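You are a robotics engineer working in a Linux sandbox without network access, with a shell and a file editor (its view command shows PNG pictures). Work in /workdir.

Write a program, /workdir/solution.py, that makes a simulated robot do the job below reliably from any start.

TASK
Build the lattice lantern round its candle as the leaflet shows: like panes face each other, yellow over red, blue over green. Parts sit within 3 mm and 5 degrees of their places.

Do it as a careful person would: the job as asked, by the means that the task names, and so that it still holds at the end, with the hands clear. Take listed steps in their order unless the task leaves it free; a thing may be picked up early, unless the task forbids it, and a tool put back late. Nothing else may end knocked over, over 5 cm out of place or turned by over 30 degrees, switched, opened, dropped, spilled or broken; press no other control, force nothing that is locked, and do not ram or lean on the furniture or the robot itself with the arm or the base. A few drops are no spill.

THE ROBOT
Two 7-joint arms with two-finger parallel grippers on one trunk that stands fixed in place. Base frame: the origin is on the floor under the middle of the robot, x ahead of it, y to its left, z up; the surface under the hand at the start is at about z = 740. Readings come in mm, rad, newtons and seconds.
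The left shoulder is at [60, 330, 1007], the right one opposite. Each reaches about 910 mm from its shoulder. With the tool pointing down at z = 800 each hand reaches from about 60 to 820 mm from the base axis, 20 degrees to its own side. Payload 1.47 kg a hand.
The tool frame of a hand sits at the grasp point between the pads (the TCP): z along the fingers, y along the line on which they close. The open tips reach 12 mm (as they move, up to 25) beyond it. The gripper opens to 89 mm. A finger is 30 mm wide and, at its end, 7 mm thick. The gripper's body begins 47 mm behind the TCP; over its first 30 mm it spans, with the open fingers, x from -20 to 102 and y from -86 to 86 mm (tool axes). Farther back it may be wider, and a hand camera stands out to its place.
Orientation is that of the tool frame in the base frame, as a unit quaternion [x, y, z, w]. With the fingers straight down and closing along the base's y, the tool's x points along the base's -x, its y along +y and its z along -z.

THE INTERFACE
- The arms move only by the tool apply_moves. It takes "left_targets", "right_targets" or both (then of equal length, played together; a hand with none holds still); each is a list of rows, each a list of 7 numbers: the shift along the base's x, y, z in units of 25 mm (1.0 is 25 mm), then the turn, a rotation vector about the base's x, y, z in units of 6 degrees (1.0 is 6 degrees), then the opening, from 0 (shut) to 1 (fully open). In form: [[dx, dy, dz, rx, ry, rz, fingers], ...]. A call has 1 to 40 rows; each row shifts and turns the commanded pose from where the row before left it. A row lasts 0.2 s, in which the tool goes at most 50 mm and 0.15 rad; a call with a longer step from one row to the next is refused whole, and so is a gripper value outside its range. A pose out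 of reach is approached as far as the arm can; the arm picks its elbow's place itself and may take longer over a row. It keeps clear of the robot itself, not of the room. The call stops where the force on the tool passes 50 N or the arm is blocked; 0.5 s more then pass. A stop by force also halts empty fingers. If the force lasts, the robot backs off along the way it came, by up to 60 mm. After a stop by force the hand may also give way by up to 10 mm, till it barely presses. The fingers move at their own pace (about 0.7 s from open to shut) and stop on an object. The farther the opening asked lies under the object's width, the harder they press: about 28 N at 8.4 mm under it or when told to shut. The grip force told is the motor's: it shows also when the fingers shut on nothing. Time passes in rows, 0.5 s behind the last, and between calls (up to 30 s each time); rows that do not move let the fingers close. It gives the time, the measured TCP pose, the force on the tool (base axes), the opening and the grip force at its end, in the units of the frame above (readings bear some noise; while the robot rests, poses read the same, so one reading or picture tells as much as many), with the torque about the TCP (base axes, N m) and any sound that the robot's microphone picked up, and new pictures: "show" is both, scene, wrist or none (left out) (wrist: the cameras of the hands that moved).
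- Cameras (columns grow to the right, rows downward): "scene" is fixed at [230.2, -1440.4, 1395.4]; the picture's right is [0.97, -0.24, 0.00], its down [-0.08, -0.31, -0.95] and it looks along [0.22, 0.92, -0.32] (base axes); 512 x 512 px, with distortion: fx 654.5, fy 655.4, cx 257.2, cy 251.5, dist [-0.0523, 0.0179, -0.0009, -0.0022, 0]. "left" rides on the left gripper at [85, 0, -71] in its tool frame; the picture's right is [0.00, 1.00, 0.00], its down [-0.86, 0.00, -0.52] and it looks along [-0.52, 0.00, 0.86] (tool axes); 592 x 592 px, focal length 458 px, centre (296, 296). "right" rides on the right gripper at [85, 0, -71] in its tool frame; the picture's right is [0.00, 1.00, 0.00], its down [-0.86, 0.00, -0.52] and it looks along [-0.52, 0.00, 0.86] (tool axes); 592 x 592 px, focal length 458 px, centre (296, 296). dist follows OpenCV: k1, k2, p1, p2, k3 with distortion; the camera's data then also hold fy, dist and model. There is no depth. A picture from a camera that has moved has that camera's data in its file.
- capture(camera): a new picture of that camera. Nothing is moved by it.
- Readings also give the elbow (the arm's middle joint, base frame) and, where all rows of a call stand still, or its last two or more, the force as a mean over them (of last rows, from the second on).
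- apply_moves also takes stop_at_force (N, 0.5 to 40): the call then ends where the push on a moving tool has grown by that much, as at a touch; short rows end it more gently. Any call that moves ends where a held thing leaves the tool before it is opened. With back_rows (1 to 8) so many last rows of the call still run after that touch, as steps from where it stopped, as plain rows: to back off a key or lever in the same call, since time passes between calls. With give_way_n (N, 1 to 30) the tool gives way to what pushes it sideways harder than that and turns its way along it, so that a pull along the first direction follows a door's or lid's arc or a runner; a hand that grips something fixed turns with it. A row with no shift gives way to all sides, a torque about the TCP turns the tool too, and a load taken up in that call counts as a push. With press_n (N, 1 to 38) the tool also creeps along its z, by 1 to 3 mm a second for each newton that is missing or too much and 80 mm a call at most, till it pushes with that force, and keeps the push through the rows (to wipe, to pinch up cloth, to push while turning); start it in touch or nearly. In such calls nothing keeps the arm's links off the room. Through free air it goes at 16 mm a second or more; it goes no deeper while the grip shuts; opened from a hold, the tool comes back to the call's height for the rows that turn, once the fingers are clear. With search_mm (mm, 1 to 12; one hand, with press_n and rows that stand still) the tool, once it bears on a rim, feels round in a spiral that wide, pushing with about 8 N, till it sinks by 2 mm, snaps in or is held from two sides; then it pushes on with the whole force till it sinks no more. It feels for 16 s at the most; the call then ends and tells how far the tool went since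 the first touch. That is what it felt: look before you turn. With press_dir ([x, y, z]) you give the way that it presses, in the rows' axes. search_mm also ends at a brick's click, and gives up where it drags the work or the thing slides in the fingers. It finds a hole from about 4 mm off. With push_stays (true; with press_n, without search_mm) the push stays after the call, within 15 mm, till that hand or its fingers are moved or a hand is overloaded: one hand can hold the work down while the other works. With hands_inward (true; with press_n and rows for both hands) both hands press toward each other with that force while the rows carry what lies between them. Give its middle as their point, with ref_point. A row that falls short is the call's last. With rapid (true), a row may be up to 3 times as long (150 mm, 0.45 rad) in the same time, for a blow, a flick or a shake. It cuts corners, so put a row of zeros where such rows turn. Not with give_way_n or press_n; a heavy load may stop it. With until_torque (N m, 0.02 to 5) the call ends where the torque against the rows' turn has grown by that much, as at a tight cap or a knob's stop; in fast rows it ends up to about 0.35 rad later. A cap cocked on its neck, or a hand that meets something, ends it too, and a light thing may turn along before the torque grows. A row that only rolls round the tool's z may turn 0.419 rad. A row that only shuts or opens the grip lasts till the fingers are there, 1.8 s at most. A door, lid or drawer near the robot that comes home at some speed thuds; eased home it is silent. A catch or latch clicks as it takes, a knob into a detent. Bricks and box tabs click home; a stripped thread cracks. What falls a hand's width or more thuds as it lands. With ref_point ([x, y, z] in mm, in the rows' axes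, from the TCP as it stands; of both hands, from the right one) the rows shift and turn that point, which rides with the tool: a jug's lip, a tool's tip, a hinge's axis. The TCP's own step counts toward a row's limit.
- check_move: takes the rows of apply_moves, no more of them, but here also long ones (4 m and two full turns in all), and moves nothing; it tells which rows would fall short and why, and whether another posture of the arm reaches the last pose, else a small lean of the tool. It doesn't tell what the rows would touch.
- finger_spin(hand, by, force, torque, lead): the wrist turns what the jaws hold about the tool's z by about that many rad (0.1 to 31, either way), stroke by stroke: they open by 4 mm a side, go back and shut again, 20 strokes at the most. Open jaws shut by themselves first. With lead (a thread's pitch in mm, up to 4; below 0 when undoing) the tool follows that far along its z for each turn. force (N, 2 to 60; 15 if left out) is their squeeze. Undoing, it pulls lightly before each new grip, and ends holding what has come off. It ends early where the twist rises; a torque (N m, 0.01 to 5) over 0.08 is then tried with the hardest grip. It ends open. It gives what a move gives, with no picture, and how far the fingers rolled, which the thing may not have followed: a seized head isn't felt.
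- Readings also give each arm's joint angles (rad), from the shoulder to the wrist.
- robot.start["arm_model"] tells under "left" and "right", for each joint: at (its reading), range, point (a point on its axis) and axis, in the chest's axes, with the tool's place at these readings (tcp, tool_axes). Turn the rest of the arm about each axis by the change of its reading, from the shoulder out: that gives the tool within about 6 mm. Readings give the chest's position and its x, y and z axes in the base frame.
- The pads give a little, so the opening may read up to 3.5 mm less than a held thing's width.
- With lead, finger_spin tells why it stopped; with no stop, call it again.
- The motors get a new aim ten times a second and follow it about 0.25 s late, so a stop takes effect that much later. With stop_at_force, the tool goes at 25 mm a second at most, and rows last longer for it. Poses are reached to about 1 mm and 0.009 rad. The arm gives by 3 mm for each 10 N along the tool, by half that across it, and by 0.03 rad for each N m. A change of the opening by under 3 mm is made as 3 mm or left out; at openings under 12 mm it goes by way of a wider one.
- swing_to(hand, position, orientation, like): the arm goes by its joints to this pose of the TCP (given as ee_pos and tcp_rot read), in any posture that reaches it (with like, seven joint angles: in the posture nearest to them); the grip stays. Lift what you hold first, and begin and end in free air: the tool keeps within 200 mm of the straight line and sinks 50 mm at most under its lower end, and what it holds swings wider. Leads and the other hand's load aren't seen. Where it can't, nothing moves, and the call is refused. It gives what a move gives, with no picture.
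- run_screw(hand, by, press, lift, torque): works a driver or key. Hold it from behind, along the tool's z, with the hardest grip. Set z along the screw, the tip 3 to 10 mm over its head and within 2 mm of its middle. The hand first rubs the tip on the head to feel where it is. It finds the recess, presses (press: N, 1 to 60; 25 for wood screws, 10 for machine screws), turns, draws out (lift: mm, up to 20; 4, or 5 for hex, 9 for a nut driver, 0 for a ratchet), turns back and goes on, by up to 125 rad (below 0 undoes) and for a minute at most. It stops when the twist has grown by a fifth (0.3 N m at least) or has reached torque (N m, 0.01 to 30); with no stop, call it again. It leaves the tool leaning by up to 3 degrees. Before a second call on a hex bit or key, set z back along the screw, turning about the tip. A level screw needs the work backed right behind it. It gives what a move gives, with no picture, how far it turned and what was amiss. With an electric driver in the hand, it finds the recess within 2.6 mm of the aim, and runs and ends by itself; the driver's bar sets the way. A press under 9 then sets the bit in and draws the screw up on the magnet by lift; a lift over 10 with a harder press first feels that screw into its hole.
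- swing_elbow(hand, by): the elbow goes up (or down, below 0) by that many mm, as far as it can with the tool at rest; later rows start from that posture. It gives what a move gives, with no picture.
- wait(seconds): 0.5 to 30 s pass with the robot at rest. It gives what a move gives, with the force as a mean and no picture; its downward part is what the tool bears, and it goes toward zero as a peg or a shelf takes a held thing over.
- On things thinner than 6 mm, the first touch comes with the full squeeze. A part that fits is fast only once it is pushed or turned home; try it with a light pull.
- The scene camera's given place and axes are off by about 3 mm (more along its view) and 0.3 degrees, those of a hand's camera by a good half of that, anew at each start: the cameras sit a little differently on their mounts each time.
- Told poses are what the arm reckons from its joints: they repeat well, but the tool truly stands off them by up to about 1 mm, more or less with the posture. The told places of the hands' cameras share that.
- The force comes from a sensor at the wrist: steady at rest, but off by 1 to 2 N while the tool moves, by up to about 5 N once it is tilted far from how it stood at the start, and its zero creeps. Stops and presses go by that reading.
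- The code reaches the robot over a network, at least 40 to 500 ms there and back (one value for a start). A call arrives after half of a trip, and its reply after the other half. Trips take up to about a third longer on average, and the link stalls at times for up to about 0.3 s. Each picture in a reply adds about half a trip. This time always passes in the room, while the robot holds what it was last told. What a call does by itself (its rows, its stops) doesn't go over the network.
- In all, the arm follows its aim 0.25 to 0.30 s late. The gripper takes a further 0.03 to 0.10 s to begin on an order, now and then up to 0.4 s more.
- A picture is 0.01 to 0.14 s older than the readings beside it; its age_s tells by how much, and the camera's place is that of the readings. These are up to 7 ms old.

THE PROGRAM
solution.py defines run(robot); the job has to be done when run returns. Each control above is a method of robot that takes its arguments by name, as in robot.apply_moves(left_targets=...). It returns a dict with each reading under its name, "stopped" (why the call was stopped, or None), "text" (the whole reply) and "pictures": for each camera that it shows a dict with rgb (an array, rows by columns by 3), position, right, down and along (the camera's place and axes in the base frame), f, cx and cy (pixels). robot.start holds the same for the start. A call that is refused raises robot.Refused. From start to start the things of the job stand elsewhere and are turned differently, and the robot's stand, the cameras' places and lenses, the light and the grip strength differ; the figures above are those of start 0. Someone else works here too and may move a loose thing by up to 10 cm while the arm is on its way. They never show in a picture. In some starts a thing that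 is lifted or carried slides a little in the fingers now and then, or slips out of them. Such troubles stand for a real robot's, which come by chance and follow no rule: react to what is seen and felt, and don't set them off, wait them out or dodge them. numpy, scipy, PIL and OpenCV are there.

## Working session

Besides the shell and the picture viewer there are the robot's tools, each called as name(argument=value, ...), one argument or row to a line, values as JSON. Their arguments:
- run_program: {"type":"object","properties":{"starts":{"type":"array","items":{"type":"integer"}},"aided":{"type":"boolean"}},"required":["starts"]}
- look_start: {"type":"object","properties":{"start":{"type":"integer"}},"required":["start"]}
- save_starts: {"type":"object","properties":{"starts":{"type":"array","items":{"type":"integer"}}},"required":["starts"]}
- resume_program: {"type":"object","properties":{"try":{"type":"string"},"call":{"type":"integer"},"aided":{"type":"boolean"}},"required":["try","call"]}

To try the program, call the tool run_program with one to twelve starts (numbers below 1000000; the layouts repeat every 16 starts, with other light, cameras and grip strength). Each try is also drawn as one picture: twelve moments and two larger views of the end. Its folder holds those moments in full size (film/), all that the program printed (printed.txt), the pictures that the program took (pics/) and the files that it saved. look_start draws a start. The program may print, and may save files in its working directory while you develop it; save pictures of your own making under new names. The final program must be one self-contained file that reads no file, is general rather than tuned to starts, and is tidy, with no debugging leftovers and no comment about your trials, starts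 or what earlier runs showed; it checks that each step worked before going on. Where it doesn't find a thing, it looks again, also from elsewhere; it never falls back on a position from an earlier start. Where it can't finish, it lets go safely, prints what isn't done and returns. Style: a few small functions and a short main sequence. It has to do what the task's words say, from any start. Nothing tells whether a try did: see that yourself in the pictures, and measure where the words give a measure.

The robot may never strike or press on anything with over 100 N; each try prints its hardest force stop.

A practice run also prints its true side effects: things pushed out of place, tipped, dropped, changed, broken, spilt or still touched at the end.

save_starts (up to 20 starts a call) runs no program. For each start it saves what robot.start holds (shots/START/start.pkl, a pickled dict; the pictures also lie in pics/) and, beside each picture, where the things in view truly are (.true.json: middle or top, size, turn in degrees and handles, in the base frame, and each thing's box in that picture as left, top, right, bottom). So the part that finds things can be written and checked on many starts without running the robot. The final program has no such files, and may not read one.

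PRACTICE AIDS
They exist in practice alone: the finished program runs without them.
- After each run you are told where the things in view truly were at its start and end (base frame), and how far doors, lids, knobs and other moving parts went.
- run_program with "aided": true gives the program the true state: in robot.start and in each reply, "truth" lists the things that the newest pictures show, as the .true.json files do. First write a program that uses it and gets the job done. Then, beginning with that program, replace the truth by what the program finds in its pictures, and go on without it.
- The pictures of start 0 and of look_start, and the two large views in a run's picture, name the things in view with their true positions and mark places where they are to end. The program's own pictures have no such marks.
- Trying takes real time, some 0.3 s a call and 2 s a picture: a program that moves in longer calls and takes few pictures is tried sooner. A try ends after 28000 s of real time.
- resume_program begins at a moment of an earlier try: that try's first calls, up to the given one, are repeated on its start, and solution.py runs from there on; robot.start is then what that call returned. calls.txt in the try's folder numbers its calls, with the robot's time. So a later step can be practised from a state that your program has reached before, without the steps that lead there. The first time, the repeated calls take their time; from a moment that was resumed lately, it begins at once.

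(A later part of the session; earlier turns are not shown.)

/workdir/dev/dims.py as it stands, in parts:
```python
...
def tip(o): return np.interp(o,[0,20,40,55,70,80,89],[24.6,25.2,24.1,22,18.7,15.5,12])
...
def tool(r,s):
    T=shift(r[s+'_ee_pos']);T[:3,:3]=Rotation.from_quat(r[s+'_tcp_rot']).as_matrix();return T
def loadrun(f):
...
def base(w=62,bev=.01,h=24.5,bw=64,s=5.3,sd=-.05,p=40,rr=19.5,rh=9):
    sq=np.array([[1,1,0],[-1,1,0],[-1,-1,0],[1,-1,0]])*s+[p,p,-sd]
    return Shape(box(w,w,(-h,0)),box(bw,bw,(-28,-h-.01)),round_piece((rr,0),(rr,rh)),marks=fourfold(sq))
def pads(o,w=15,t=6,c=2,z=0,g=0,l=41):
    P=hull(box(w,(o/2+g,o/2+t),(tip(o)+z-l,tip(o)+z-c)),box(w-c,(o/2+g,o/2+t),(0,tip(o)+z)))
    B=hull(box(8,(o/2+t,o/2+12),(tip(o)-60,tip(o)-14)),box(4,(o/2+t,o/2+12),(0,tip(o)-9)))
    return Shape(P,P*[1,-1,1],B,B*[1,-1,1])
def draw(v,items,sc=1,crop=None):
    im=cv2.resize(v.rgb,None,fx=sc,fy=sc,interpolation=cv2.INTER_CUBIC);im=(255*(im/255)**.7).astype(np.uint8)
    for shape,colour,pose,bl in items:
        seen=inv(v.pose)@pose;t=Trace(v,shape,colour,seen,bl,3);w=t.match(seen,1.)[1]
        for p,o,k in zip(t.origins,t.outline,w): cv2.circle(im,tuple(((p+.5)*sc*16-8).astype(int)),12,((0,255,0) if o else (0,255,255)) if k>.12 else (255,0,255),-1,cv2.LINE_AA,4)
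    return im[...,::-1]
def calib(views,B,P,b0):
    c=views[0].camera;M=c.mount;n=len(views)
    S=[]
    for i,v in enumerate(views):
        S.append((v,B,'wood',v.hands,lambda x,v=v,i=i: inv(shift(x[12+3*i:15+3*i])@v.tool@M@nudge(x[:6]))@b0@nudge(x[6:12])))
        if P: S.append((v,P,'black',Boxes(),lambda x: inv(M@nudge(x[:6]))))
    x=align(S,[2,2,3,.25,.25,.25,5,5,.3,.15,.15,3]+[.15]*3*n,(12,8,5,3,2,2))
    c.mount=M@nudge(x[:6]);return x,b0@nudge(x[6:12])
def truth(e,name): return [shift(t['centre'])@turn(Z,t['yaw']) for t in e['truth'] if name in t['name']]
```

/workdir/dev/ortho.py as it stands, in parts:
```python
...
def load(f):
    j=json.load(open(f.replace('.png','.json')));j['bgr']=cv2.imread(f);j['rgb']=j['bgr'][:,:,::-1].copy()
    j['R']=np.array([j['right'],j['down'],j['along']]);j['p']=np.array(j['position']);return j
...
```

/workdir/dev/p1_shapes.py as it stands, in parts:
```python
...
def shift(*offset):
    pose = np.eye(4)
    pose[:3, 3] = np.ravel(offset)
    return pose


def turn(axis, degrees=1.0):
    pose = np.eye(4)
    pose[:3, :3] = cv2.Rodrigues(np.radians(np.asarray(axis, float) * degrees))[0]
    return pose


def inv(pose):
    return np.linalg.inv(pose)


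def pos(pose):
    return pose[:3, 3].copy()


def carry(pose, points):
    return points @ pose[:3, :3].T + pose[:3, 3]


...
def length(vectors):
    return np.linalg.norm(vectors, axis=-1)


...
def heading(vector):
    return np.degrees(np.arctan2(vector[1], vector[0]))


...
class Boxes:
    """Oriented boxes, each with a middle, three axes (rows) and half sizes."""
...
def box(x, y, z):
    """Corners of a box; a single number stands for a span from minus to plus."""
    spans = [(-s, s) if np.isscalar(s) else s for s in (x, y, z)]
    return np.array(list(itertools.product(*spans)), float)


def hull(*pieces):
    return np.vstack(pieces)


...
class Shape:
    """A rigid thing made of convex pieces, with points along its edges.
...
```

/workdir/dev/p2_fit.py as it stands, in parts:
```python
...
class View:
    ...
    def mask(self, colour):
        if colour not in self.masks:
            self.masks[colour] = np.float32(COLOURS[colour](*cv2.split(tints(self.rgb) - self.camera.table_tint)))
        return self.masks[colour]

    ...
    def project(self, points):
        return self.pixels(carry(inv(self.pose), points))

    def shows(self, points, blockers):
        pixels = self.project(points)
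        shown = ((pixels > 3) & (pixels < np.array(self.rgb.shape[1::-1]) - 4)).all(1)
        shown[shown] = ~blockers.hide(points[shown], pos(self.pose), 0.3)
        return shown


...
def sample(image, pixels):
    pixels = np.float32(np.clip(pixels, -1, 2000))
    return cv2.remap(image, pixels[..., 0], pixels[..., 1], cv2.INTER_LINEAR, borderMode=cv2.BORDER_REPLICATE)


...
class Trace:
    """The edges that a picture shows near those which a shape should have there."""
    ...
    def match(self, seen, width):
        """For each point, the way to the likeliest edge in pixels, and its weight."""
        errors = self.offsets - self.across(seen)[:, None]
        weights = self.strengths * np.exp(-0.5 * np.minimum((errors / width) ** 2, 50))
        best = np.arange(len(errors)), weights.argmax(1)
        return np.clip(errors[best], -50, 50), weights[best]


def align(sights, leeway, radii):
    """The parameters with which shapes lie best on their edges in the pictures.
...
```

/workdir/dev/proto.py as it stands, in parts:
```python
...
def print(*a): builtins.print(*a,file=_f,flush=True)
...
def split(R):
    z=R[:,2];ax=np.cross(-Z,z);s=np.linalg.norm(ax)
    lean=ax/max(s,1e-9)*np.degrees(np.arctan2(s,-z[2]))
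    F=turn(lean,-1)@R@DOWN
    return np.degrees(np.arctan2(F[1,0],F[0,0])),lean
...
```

View /workdir/pics/a.jpg

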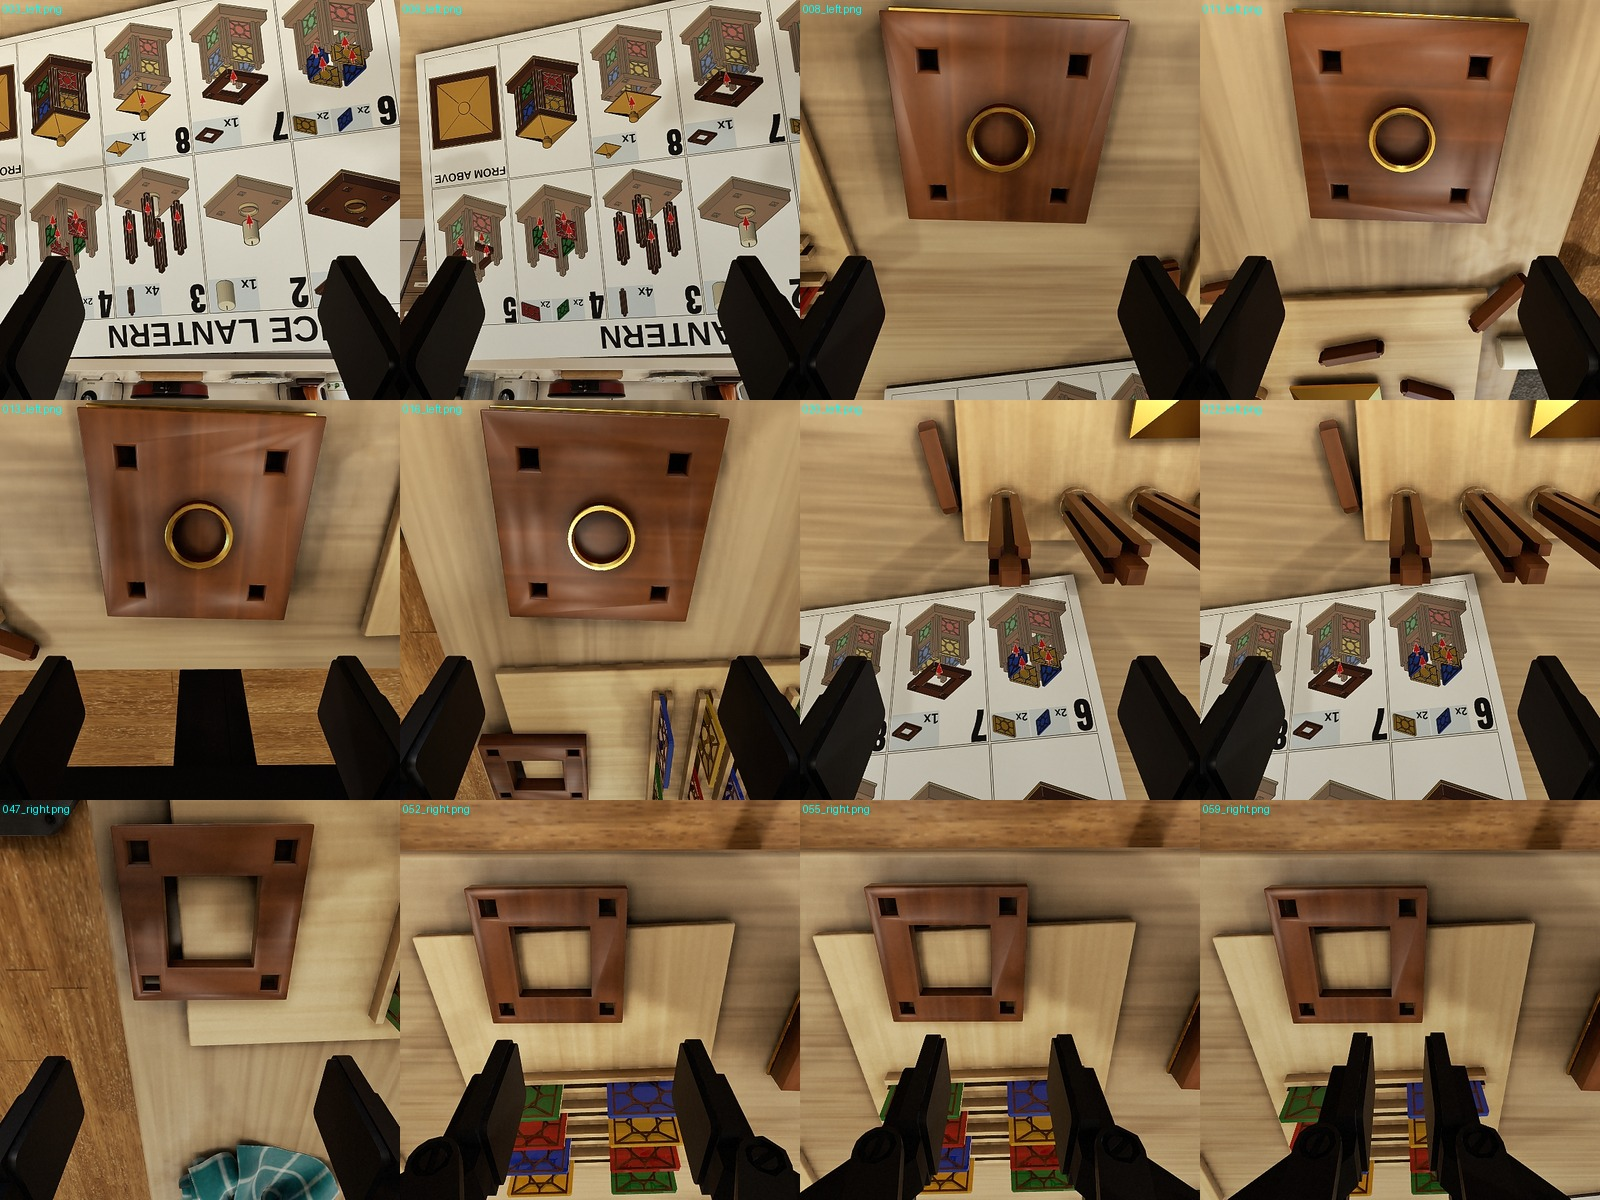

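```bash
cd /workdir/dev
sed -i 's/def base(w=64,bev=.7,h=24.5,bw=64,s=5.3,sd=1.5,p=40,rr=18.8,rh=9)/def base(w=62,bev=.01,h=24.5,bw=64,s=5.3,sd=-.05,p=40,rr=19.5,rh=9)/; s/\[2,2,2,.25,.25,.25,5,5,2,.15,.15,3\]/[2,2,3,.25,.25,.25,5,5,.3,.15,.15,3]/' dims.py
sed -i 's/Shape(hull(box(w,w,(-h+bev,-bev)),box(w-bev,w-bev,(-h,0))),/Shape(box(w,w,(-h,0)),/' dims.py
cat > t.py <<'EOF'
from dims import *
B=base();ims=[];out=[]
for f in sorted(glob.glob('../runs/010*/log.pkl')):
    L,cams=loadrun(f)
    for s in cams:
        E=[e for e in L if e['side']==s and e['tag']=='cal'];V=[e['view'] for e in E]
        x,b=calib(V,B,None,truth(E[0],'base')[0]@shift(0,0,10));c=cams[s]
        # tip corner pixel of both pads -> tool frame on plane x=15
        v=V[1];g=np.median([np.log(u.rgb.sum(2)+20.) for u in V],0)
        P=pads(v.opening);one=Shape(hull(box(15,(44.4,50.4),(-29,10)),box(13,(44.4,50.4),(0,12))));two=Shape(one.corners*[1,-1,1])
        S=[(v,sh,'black',Boxes(),lambda y,k=k: inv(c.mount)@shift(0,y[0]+k*y[1],y[2])) for v in V for sh,k in((one,1),(two,-1))]
        y=align(S,[3,3,3],(14,10,6,3,2,2));out.append(np.r_[y,x[:12]])
        print(f[12:19],s[0],x[:6],x[6:12],v.opening,y)
        if len(ims)<2: ims.append(draw(v,[(one,'black',v.tool@shift(0,y[0]+y[1],y[2]),Boxes())],4)[1400:,1800:])
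print(np.mean(out,0),np.std(out,0))
L,cams=loadrun('../runs/006_start0/log.pkl');v=L[-1]['view'];print(v.opening,L[-2]['view'].opening);v=L[-2]['view']
ims.append(draw(v,[(pads(v.opening),'black',v.tool,Boxes())],4)[1300:2268,800:1560])
cv2.imwrite('../pics/a.jpg',np.hstack(ims))
EOF
python3 t.py
```

```text
start1/ r [ 0.57  1.08  0.38  0.25  0.06 -0.02] [-0.98  1.18 -0.03 -0.07  0.02  0.28] 88.9 [ 1.61  0.21 -2.5 ]
start1/ l [-0.08 -0.04 -1.62 -0.01 -0.03  0.03] [ 0.81 -0.11 -0.02  0.05 -0.03 -0.03] 88.9 [-0.29  0.17 -2.  ]
start11 r [-0.71  0.94 -3.39  0.13  0.21 -0.1 ] [ 1.63  0.21 -0.04  0.04 -0.03 -0.37] 88.9 [-1.85  0.31 -1.87]
start11 l [ 0.07 -0.66  0.14 -0.03  0.07  0.06] [ 0.17  0.63  0.01  0.03 -0.01 -0.44] 88.9 [-0.3   0.34 -2.12]
start2/ r [ 2.38 -0.28 -3.77 -0.01 -0.09 -0.  ] [-0.76  1.1  -0.03 -0.06  0.03 -0.09] 88.8 [ 1.21  0.69 -0.93]
start2/ l [ 0.94  2.32  1.22 -0.2  -0.01 -0.03] [-0.01 -0.13 -0.08 -0.06  0.01  0.03] 88.8 [-0.12  0.21 -1.51]
start3/ r [-0.69  1.5  -3.99  0.09 -0.05  0.02] [-0.17 -1.7  -0.05 -0.01  0.02 -0.18] 88.8 [ 1.13  1.   -0.9 ]
start3/ l [ 0.56 -1.14 -5.94 -0.15  0.07 -0.03] [-1.42  1.01 -0.03  0.06  0.08 -0.45] 88.8 [-0.03  0.31 -1.4 ]
start4/ r [ 0.64  0.34 -4.25  0.01 -0.18 -0.04] [-0.23  0.55 -0.04  0.03  0.01  0.21] 88.8 [-0.25 -0.26 -3.4 ]
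start4/ l [ 0.05 -2.11 -3.84  0.2  -0.02  0.05] [ 0.7   0.27 -0.01  0.05  0.02  0.29] 88.8 [-0.6   0.64 -1.74]
start5/ r [-1.74  1.19  4.15  0.11  0.13 -0.15] [ 0.06 -0.47  0.02  0.05 -0.01  0.27] 88.8 [ 0.58  0.18 -2.95]
start5/ l [ 1.37  1.21 -1.16 -0.15 -0.06 -0.06] [-0.32  0.   -0.02  0.05 -0.01  0.38] 88.8 [-0.47  0.41 -1.33]
start6/ r [-0.49 -0.95  0.91 -0.03  0.06  0.04] [-1.37  0.89  0.02  0.07  0.04 -0.07] 88.7 [ 1.79  0.   -2.48]
start6/ l [ 1.12 -0.06  1.05  0.04 -0.07  0.03] [-0.45  1.26  0.01  0.07  0.04 -0.13] 88.7 [-0.11  0.18 -1.65]
start8/ r [ 1.02 -1.48  2.44 -0.11 -0.09 -0.03] [-0.14  1.89  0.04  0.02 -0.03 -0.06] 88.7 [-0.31 -0.15 -2.91]
start8/ l [-1.53  0.62 -0.87  0.09  0.03 -0.04] [ 0.11  0.69 -0.01  0.05 -0.1  -0.16] 88.7 [-0.38  0.15 -2.33]
[ 0.1   0.27 -2.    0.22  0.16 -1.16  0.02  0.   -0.02 -0.15  0.45 -0.02  0.02  0.   -0.03] [0.91 0.3  0.7  1.05 1.17 2.74 0.12 0.09 0.06 0.76 0.82 0.03 0.04 0.04 0.25]
0.0 20.0
```

View /workdir/pics/a.jpg

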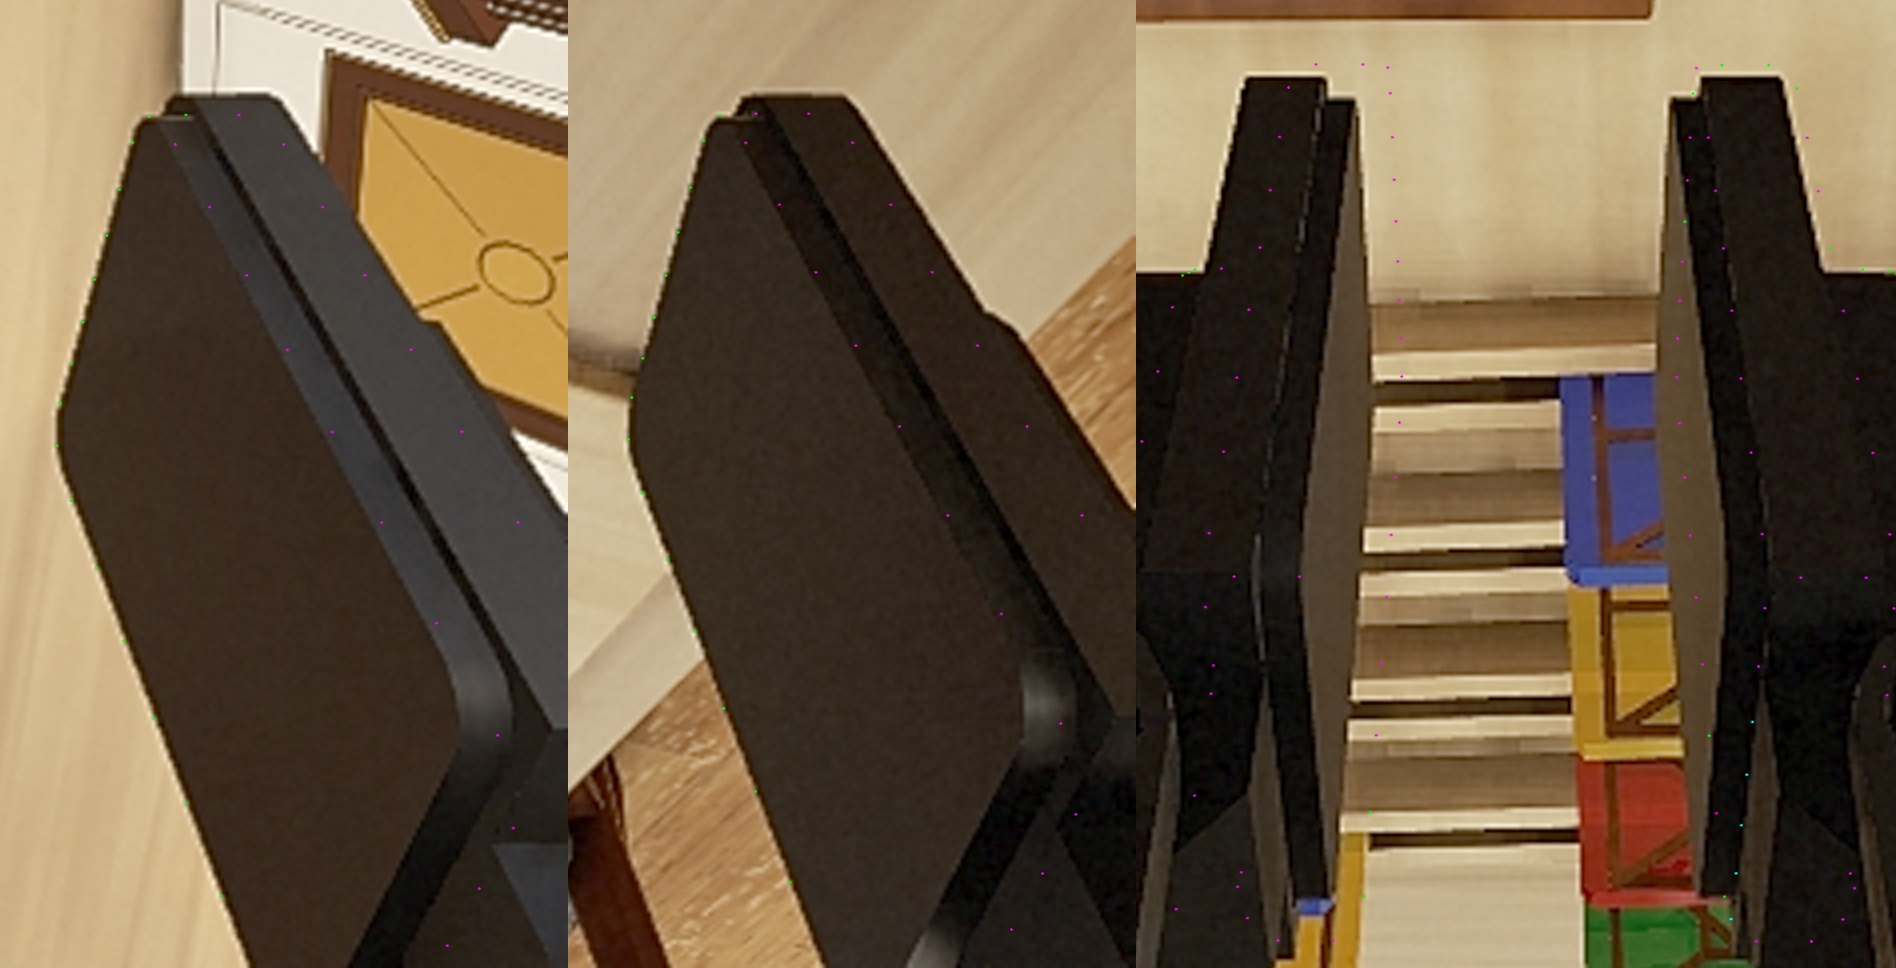

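```bash
cd /workdir/dev; python3 - <<'EOF'
s=open('dims.py').read()
a=s.index('def pads');b=s.index('def draw')
s=s[:a]+'''def pads(o,w=14,c=2,z=-1,g=0,w2=15,z2=0,t1=2,t2=7):
    f=lambda w,y,t:hull(box(w,y,(t-38,t-c)),box(w-c,y,(t-38,t)))
    P=f(w,(o/2+g,o/2+t1),tip(o)+z);B=f(w2,(o/2+t1,o/2+t2),tip(o)+z2);C=box(8,(o/2+t1,o/2+13),(tip(o)-70,tip(o)-9))
    S=Shape(P,P*[1,-1,1],B,B*[1,-1,1]);k=S.points[:,2]>tip(o)-30
    S.sharp[:]=False
    for n in('points','tangents','face_a','face_b','sharp'): setattr(S,n,getattr(S,n)[k])
    return S
'''+s[b:]
s=s.replace("astype(int)),12,","astype(int)),int(10+4*sc),")
open('dims.py','w').write(s)
EOF
cat > t.py <<'EOF'
from dims import *
B=base();D=[]
for f in sorted(glob.glob('../runs/010*/log.pkl')):
    L,cams=loadrun(f)
    for s in cams:
        E=[e for e in L if e['side']==s and e['tag']=='cal'];V=[e['view'] for e in E]
        x,b=calib(V,B,None,truth(E[0],'base')[0]@shift(0,0,10));D.append((V,b,truth(E[0],'base')[0]@shift(0,0,10)))
kw=dict(w=14,c=2,z=-1,g=0,w2=15,z2=0,t1=2,t2=7)
def score(kw):
    P=pads(88.8,**kw);tot=[];ys=[]
    for V,b,_ in D:
        c=V[0].camera
        y=align([(v,P,'black',Boxes(),lambda y: inv(c.mount)@shift(y)) for v in V[:2]],[2,2,2],(10,5,2));ys.append(y)
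        seen=inv(c.mount)@shift(y)
        for v in V[:2]:
            t=Trace(v,P,'black',seen,Boxes(),3);tot.append(t.match(seen,.7)[1][t.outline])
    m=np.mean(ys,0)
    return np.concatenate(tot).mean()-.02*(m[0]**2+m[2]**2),m,np.std(ys,0)
best=score(kw);print(best)
for st in (.6,.6,.3,.3,.15):
    for k in kw:
        for d in(st,-st):
            k2={**kw,k:kw[k]+d};s=score(k2)
            if s[0]>best[0]:best,kw=s,k2;break
    print({k:round(v,2) for k,v in kw.items()},best)
P=pads(88.8,**kw);X_=[]
for V,b,b0 in D:
    c=V[0].camera;c.mount=c.told_mount;x,b=calib(V,B,P,b0);X_.append(x[:12]);print(x[:6],x[6:12],np.abs(x[12:]).max().round(2))
print(np.mean(X_,0),np.std(X_,0))
cv2.imwrite('../pics/a.jpg',draw(V[1],[(P,'black',V[1].tool,Boxes())],3)[1050:])
EOF
python3 t.py
```

```text
(np.float64(0.4792577516672708), array([ 0.9 ,  0.08, -1.54]), array([0.71, 0.93, 0.39]))
{'w': 14.6, 'c': 1.4, 'z': -1.6, 'g': 0, 'w2': 15.6, 'z2': -0.6, 't1': 2, 't2': 7} (np.float64(0.6696649511433186), array([ 0.19,  0.08, -1.12]), array([0.69, 0.94, 0.4 ]))
{'w': 14.6, 'c': 2.0, 'z': -1.6, 'g': 0, 'w2': 15.6, 'z2': -0.6, 't1': 2, 't2': 7} (np.float64(0.7473040108904845), array([ 0.29,  0.08, -0.94]), array([0.7 , 0.94, 0.39]))
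{'w': 14.6, 'c': 2.0, 'z': -1.6, 'g': 0, 'w2': 15.6, 'z2': -0.6, 't1': 2, 't2': 7} (np.float64(0.7473040108904845), array([ 0.29,  0.08, -0.94]), array([0.7 , 0.94, 0.39]))
{'w': 14.6, 'c': 2.0, 'z': -1.6, 'g': 0, 'w2': 15.6, 'z2': -0.6, 't1': 2, 't2': 7} (np.float64(0.7473040108904845), array([ 0.29,  0.08, -0.94]), array([0.7 , 0.94, 0.39]))
{'w': 14.75, 'c': 2.0, 'z': -1.6, 'g': 0, 'w2': 15.6, 'z2': -0.6, 't1': 2, 't2': 7} (np.float64(0.7559535224808785), array([ 0.32,  0.09, -0.97]), array([0.7 , 0.94, 0.39]))
[-2.04  0.62  1.65  0.24  0.56  0.06] [-1.07  1.42 -0.65 -0.1  -0.08  0.31] 0.25
[ 0.47 -0.13 -0.89  0.03 -0.14  0.04] [ 0.84 -0.12 -0.47  0.04 -0.01 -0.06] 0.08
[ 2.67 -0.67 -2.73 -0.11 -0.39 -0.19] [ 1.28  0.6  -0.49  0.    0.03 -0.45] 0.11
[ 0.56 -0.52  1.42  0.07 -0.02  0.04] [ 0.13  0.65 -0.58 -0.    0.02 -0.42] 0.1
[-0.08  1.16 -2.77  0.35  0.43 -0.12] [-0.72  1.18 -0.48 -0.01  0.    0.15] 0.33
[ 1.31  2.47  1.62 -0.14 -0.1   0.06] [ 0.01 -0.15 -0.29 -0.05  0.02 -0.1 ] 0.12
[-2.6   3.14 -2.24  0.49  0.31  0.02] [-0.2  -1.67 -0.42 -0.06 -0.04  0.03] 0.17
[ 0.27 -0.75 -5.41 -0.05  0.16 -0.24] [-1.4   1.02 -0.25  0.06  0.09 -0.18] 0.11
[ 0.95 -1.64 -3.33 -0.3  -0.22 -0.12] [-0.24  0.58 -0.91 -0.01 -0.    0.27] 0.16
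[ 1.34 -1.49 -2.28  0.4  -0.3   0.17] [ 0.63  0.38 -0.66 -0.02  0.    0.11] 0.17
[-2.14 -0.11  4.71 -0.1   0.23 -0.23] [ 0.06 -0.45 -0.55  0.04 -0.01  0.39] 0.12
[ 2.44  1.86 -0.47  0.04 -0.3   0.07] [-0.33  0.03 -0.38  0.04 -0.02  0.14] 0.21
[-3.57 -1.79  1.62 -0.12  0.68  0.07] [-1.49  0.97 -0.7   0.05  0.03  0.06] 0.28
[ 1.22  0.09  1.5   0.09 -0.08  0.  ] [-0.38  1.26 -0.21  0.07  0.06 -0.08] 0.16
[ 1.96 -2.78  3.21 -0.3  -0.32  0.18] [-0.08  1.92 -0.68 -0.01 -0.04 -0.34] 0.1
[-0.73  0.17  0.09  0.07 -0.13  0.06] [ 0.07  0.74 -0.58  0.02 -0.05 -0.29] 0.17
[ 0.13 -0.02 -0.27  0.04  0.02 -0.01 -0.18  0.52 -0.52  0.    0.   -0.03] [1.8  1.55 2.62 0.22 0.32 0.13 0.73 0.83 0.18 0.04 0.04 0.25]
```

View /workdir/pics/a.jpg

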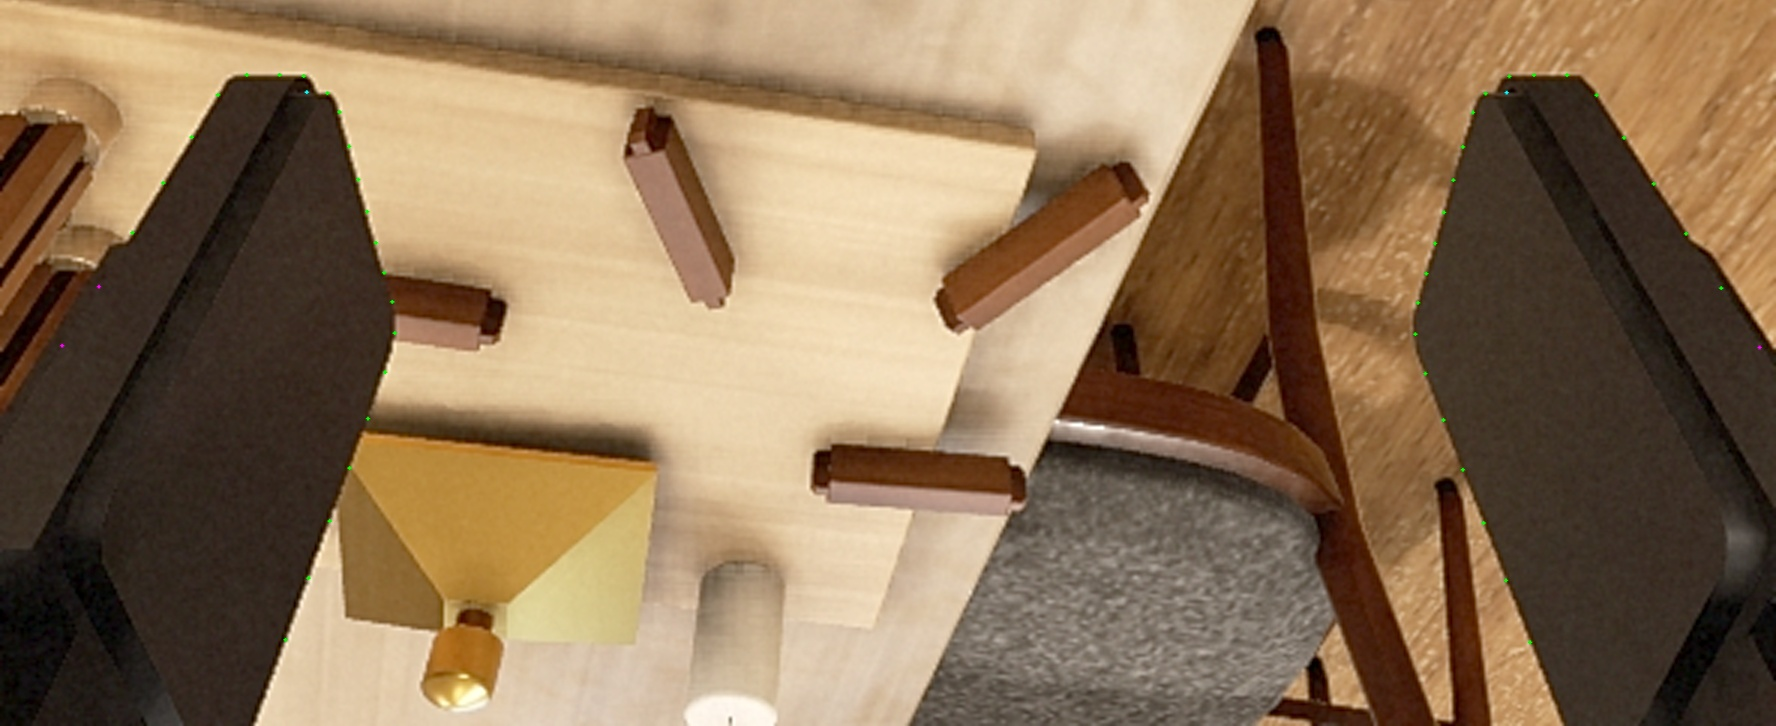

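```bash
cd /workdir/dev; sed -i 's/def pads(o,w=14,c=2,z=-1,g=0,w2=15,z2=0,t1=2,t2=7)/def pads(o,w=14.7,c=2,z=-2.6,g=0,w2=15.6,z2=-1.6,t1=2,t2=7)/' dims.py
cat > t.py <<'EOF'
from dims import *
B=base();P=pads(88.8)
for f in sorted(glob.glob('../runs/010*/log.pkl')):
    L,cams=loadrun(f)
    for s in cams:
        E=[e for e in L if e['side']==s and e['tag']=='cal'];V=[e['view'] for e in E];c=cams[s]
        x,b=calib(V,B,None,truth(E[0],'base')[0]@shift(0,0,10))
        ys=[align([(e['view'],P,'black',Boxes(),lambda y: inv(c.mount)@shift(y))],[2,2,2],(10,5,2)) for e in L if e['side']==s and e['view'].opening>88]
        d=[]
        for e in L:
            if e['side']==s and e['tag'].startswith('hover'):
                T=e['view'].tool;p=min([pos(t) for t in truth(e,e['tag'][6:])],key=lambda p:length(p-pos(T)))
                d.append(carry(inv(T),p+b[:3,:3]@x[6:9])[1])
        print(f[12:19],s[0],np.median(ys,0),np.std(ys,0),'truth y',np.round(d,1))
EOF
python3 t.py
```

```text
start1/ r [ 0.3   1.61 -0.35] [0.09 0.01 0.12] truth y [1.5 1.1 1.9 1.4 1.3 1.7]
start1/ l [ 0.27 -0.29  0.26] [0.01 0.01 0.03] truth y [ 0.3  0.6  0.1 -0.1 -0.   0.4]
start11 r [-0.73 -2.09 -0.05] [0.04 0.02 0.09] truth y [-2.2 -1.7 -0.6 -1.  -1.5]
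start11 l [ 0.65 -0.31 -0.15] [0.04 0.01 0.05] truth y [-1.1 -0.8 -0.5 -0.6 -0.7]
start2/ r [1.34 1.24 0.31] [0.02 0.01 0.02] truth y [1.3 1.3 1.1 0.4]
start2/ l [ 0.25 -0.12  0.67] [0.06 0.01 0.09] truth y [-0.3 -0.4  0.  -0.1]
start3/ r [ 1.83  1.11 -0.24] [0.09 0.01 0.14] truth y [1.  1.5 1.6 2.  1.4]
start3/ l [ 0.37 -0.06  0.62] [0.1  0.04 0.1 ] truth y [-0.5  0.2  0.2 -0.5  1.1]
start4/ r [-0.83 -0.26 -0.37] [0.02 0.01 0.02] truth y []
start4/ l [ 1.13 -0.59 -0.36] [0.03 0.01 0.03] truth y [-0.3  0.1 -0.3 -0.  -0.6 -0.4]
start5/ r [ 0.07  0.57 -0.65] [0.01 0.02 0.06] truth y [1.4 1.  1.  1.1]
start5/ l [ 0.69 -0.47  0.46] [0.02 0.02 0.02] truth y [-1.4 -1.4 -1.2 -0.7]
start6/ r [-0.27  1.79  0.09] [0.01 0.01 0.03] truth y []
start6/ l [ 0.28 -0.1   0.61] [0.01 0.   0.01] truth y []
start8/ r [-0.58 -0.29 -0.1 ] [0.15 0.02 0.21] truth y [ 0.4  0.2 -0.2  0.2  0. ]
start8/ l [ 0.15 -0.38 -0.02] [0.06 0.01 0.09] truth y [-0.8 -0.1 -0.3 -1.  -1. ]
```

```bash
cd /workdir/dev
cat > prep.py <<'EOF'
from dims import *
B=base();out={}
for f in sorted(glob.glob('../runs/010*/log.pkl'))+['../runs/009_start13/log.pkl']:
    L,cams=loadrun(f);n=int(f.split('start')[1].split('/')[0])
    for s in cams:
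        E=[e for e in L if e['side']==s and e['tag']=='cal'];V=[e['view'] for e in E];c=cams[s]
        x,b=calib(V,B,None,truth(E[0],'base')[0]@shift(0,0,10))
    out[n]=(f,{s:c.mount for s,c in cams.items()})
pickle.dump(out,open('mounts.pkl','wb'))
EOF
python3 prep.py
cat >> dims.py <<'EOF'

def runs(which=None):
    for n,(f,m) in sorted(pickle.load(open('mounts.pkl','rb')).items()):
        if which and n not in which: continue
        L,cams=loadrun(f)
        for s in cams: cams[s].mount=m[s]
        yield n,L,cams
EOF
cat > t.py <<'EOF'
from dims import *
ims=[]
for n,L,cams in runs():
    V=[e['view'] for e in L if e['tag'] in('survey',)]
    g=np.mgrid[280:1000:3,-650:700:3,755:756].reshape(3,-1).T.astype(float);sh=(240,450)
    ok=np.array([v.shows(g,v.hands).reshape(sh) for v in V]);px=[v.project(g).reshape(*sh,2) for v in V]
    im=np.zeros((*sh,3))
    for c,col in dict(wood=(150,75,0),red=(255,0,0),green=(0,200,0),blue=(0,60,255),yellow=(230,230,0),white=(255,255,255),birch=(60,60,90)).items():
        m=sum(sample(v.mask(c),p)*o for v,p,o in zip(V,px,ok))/(ok.sum(0)+.2)
        im+=m[...,None]**2*col
    im[ok.sum(0)==0]=(60,0,60)
    im=np.clip(im,0,255).astype(np.uint8)[::-1,::-1,::-1].copy();cv2.putText(im,str(n),(3,15),0,.5,(0,255,255));ims.append(im)
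cv2.imwrite('../pics/a.png',np.vstack([np.hstack(ims[i:i+3]) for i in(0,3,6)]))
EOF
python3 t.py
```

```text
(no output)
```

View /workdir/pics/a.png

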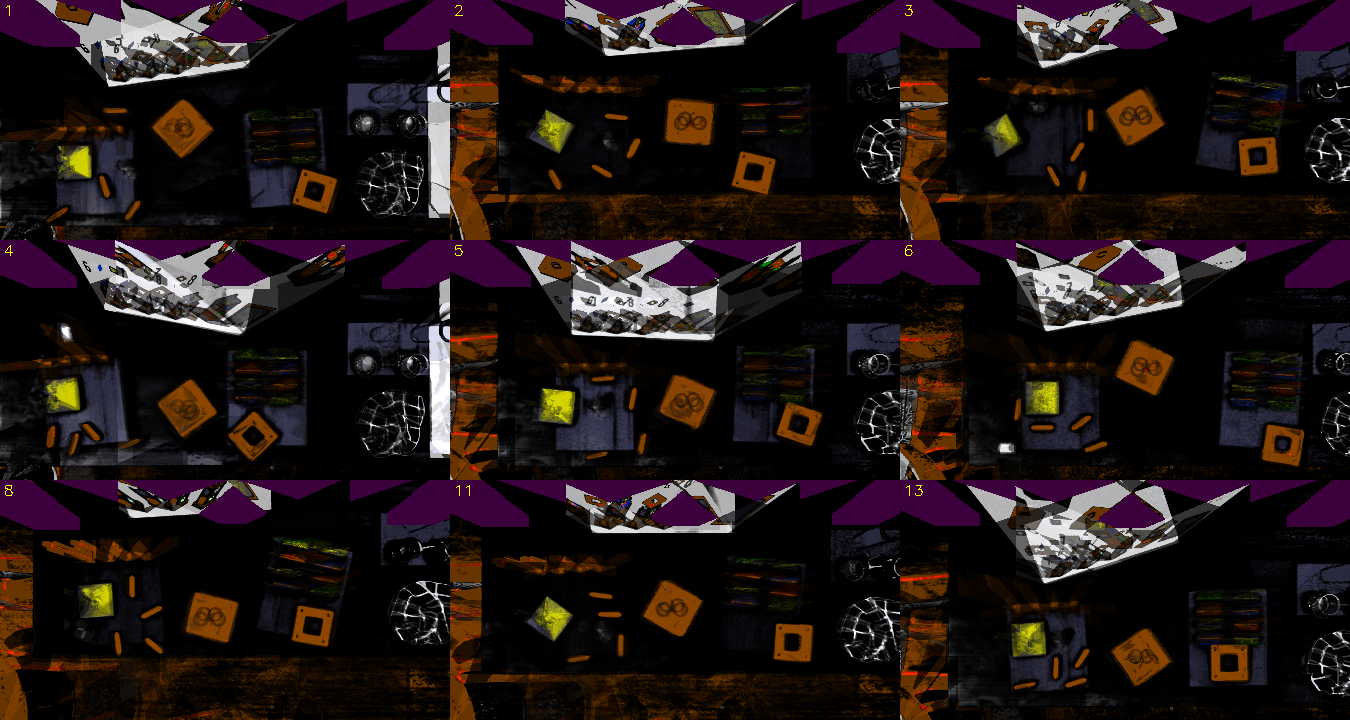

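```bash
cd /workdir/dev; python3 - <<'EOF'
import re,numpy as np
for i,l in enumerate(l for l in open('../all_truth.txt') if 'lantern base' in l):
    p=np.array(eval(re.findall(r'\[.*?\]',l)[0]))[:2];print(i,p,np.linalg.norm(p-[60,330]).round(),np.linalg.norm(p-[60,-330]).round(),end=' | ')
EOF
cat > t.py <<'EOF'
from dims import *
ims=[]
for n,L,cams in runs((1,4,5,13)):
    V=[e['view'] for e in L if e['tag'] in('survey',)];row=[]
    for nm in('post','pane'):
        T=truth(L[0],nm);P=np.array([pos(t) for t in T]);c=P.mean(0);c[2]=750
        F=shift(c)@turn(Z,heading(T[0][:3,0])+90)
        a,b=np.mgrid[-300:110:1,-180:180:1];g=carry(F,np.stack([a,b,0*a],-1).reshape(-1,3).astype(float));sh=a.shape
        U=[v for v in V if v.camera is cams['left' if nm=='post' else 'right']]
        S=np.array([np.where(v.shows(g,v.hands).reshape(*sh,1),sample(v.smooth,v.project(g).reshape(*sh,2)),np.nan) for v in U])
        im=np.clip((np.nan_to_num(np.nanmedian(S,0))-60)*1.5,0,255).astype(np.uint8)[...,::-1].copy()
        for t in range(-300,200,20):
            cv2.putText(im,str(t),(0,t+303),0,.3,(255,0,0));cv2.line(im,(175,t+300),(185,t+300),(255,0,0));cv2.line(im,(t+180,150),(t+180,160),(255,0,0))
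            if t%40==0: cv2.putText(im,str(t),(t+170,145),0,.3,(255,0,0))
        row.append(im)
    ims.append(np.vstack(row))
cv2.imwrite('../pics/a.png',np.hstack(ims))
EOF
python3 t.py 2>&1 | grep -v -i warn
```

```text
0 [554.  32.] 577.0 612.0 | 1 [613. 154.] 580.0 735.0 | 2 [631. -22.] 671.0 649.0 | 3 [645.  -8.] 676.0 668.0 | 4 [494. 140.] 474.0 640.0 | 5 [513. -13.] 568.0 553.0 | 6 [613. -39.] 665.0 625.0 | 7 [614. -29.] 660.0 630.0 | 8 [585.  66.] 588.0 658.0 | 9 [714.  40.] 715.0 751.0 | 10 [684.  -9.] 710.0 702.0 | 11 [611.  30.] 627.0 658.0 | 12 [494. 103.] 490.0 613.0 | 13 [468. -24.] 540.0 510.0 | 14 [483.  26.] 521.0 553.0 | 15 [583.  12.] 612.0 625.0 | 
```

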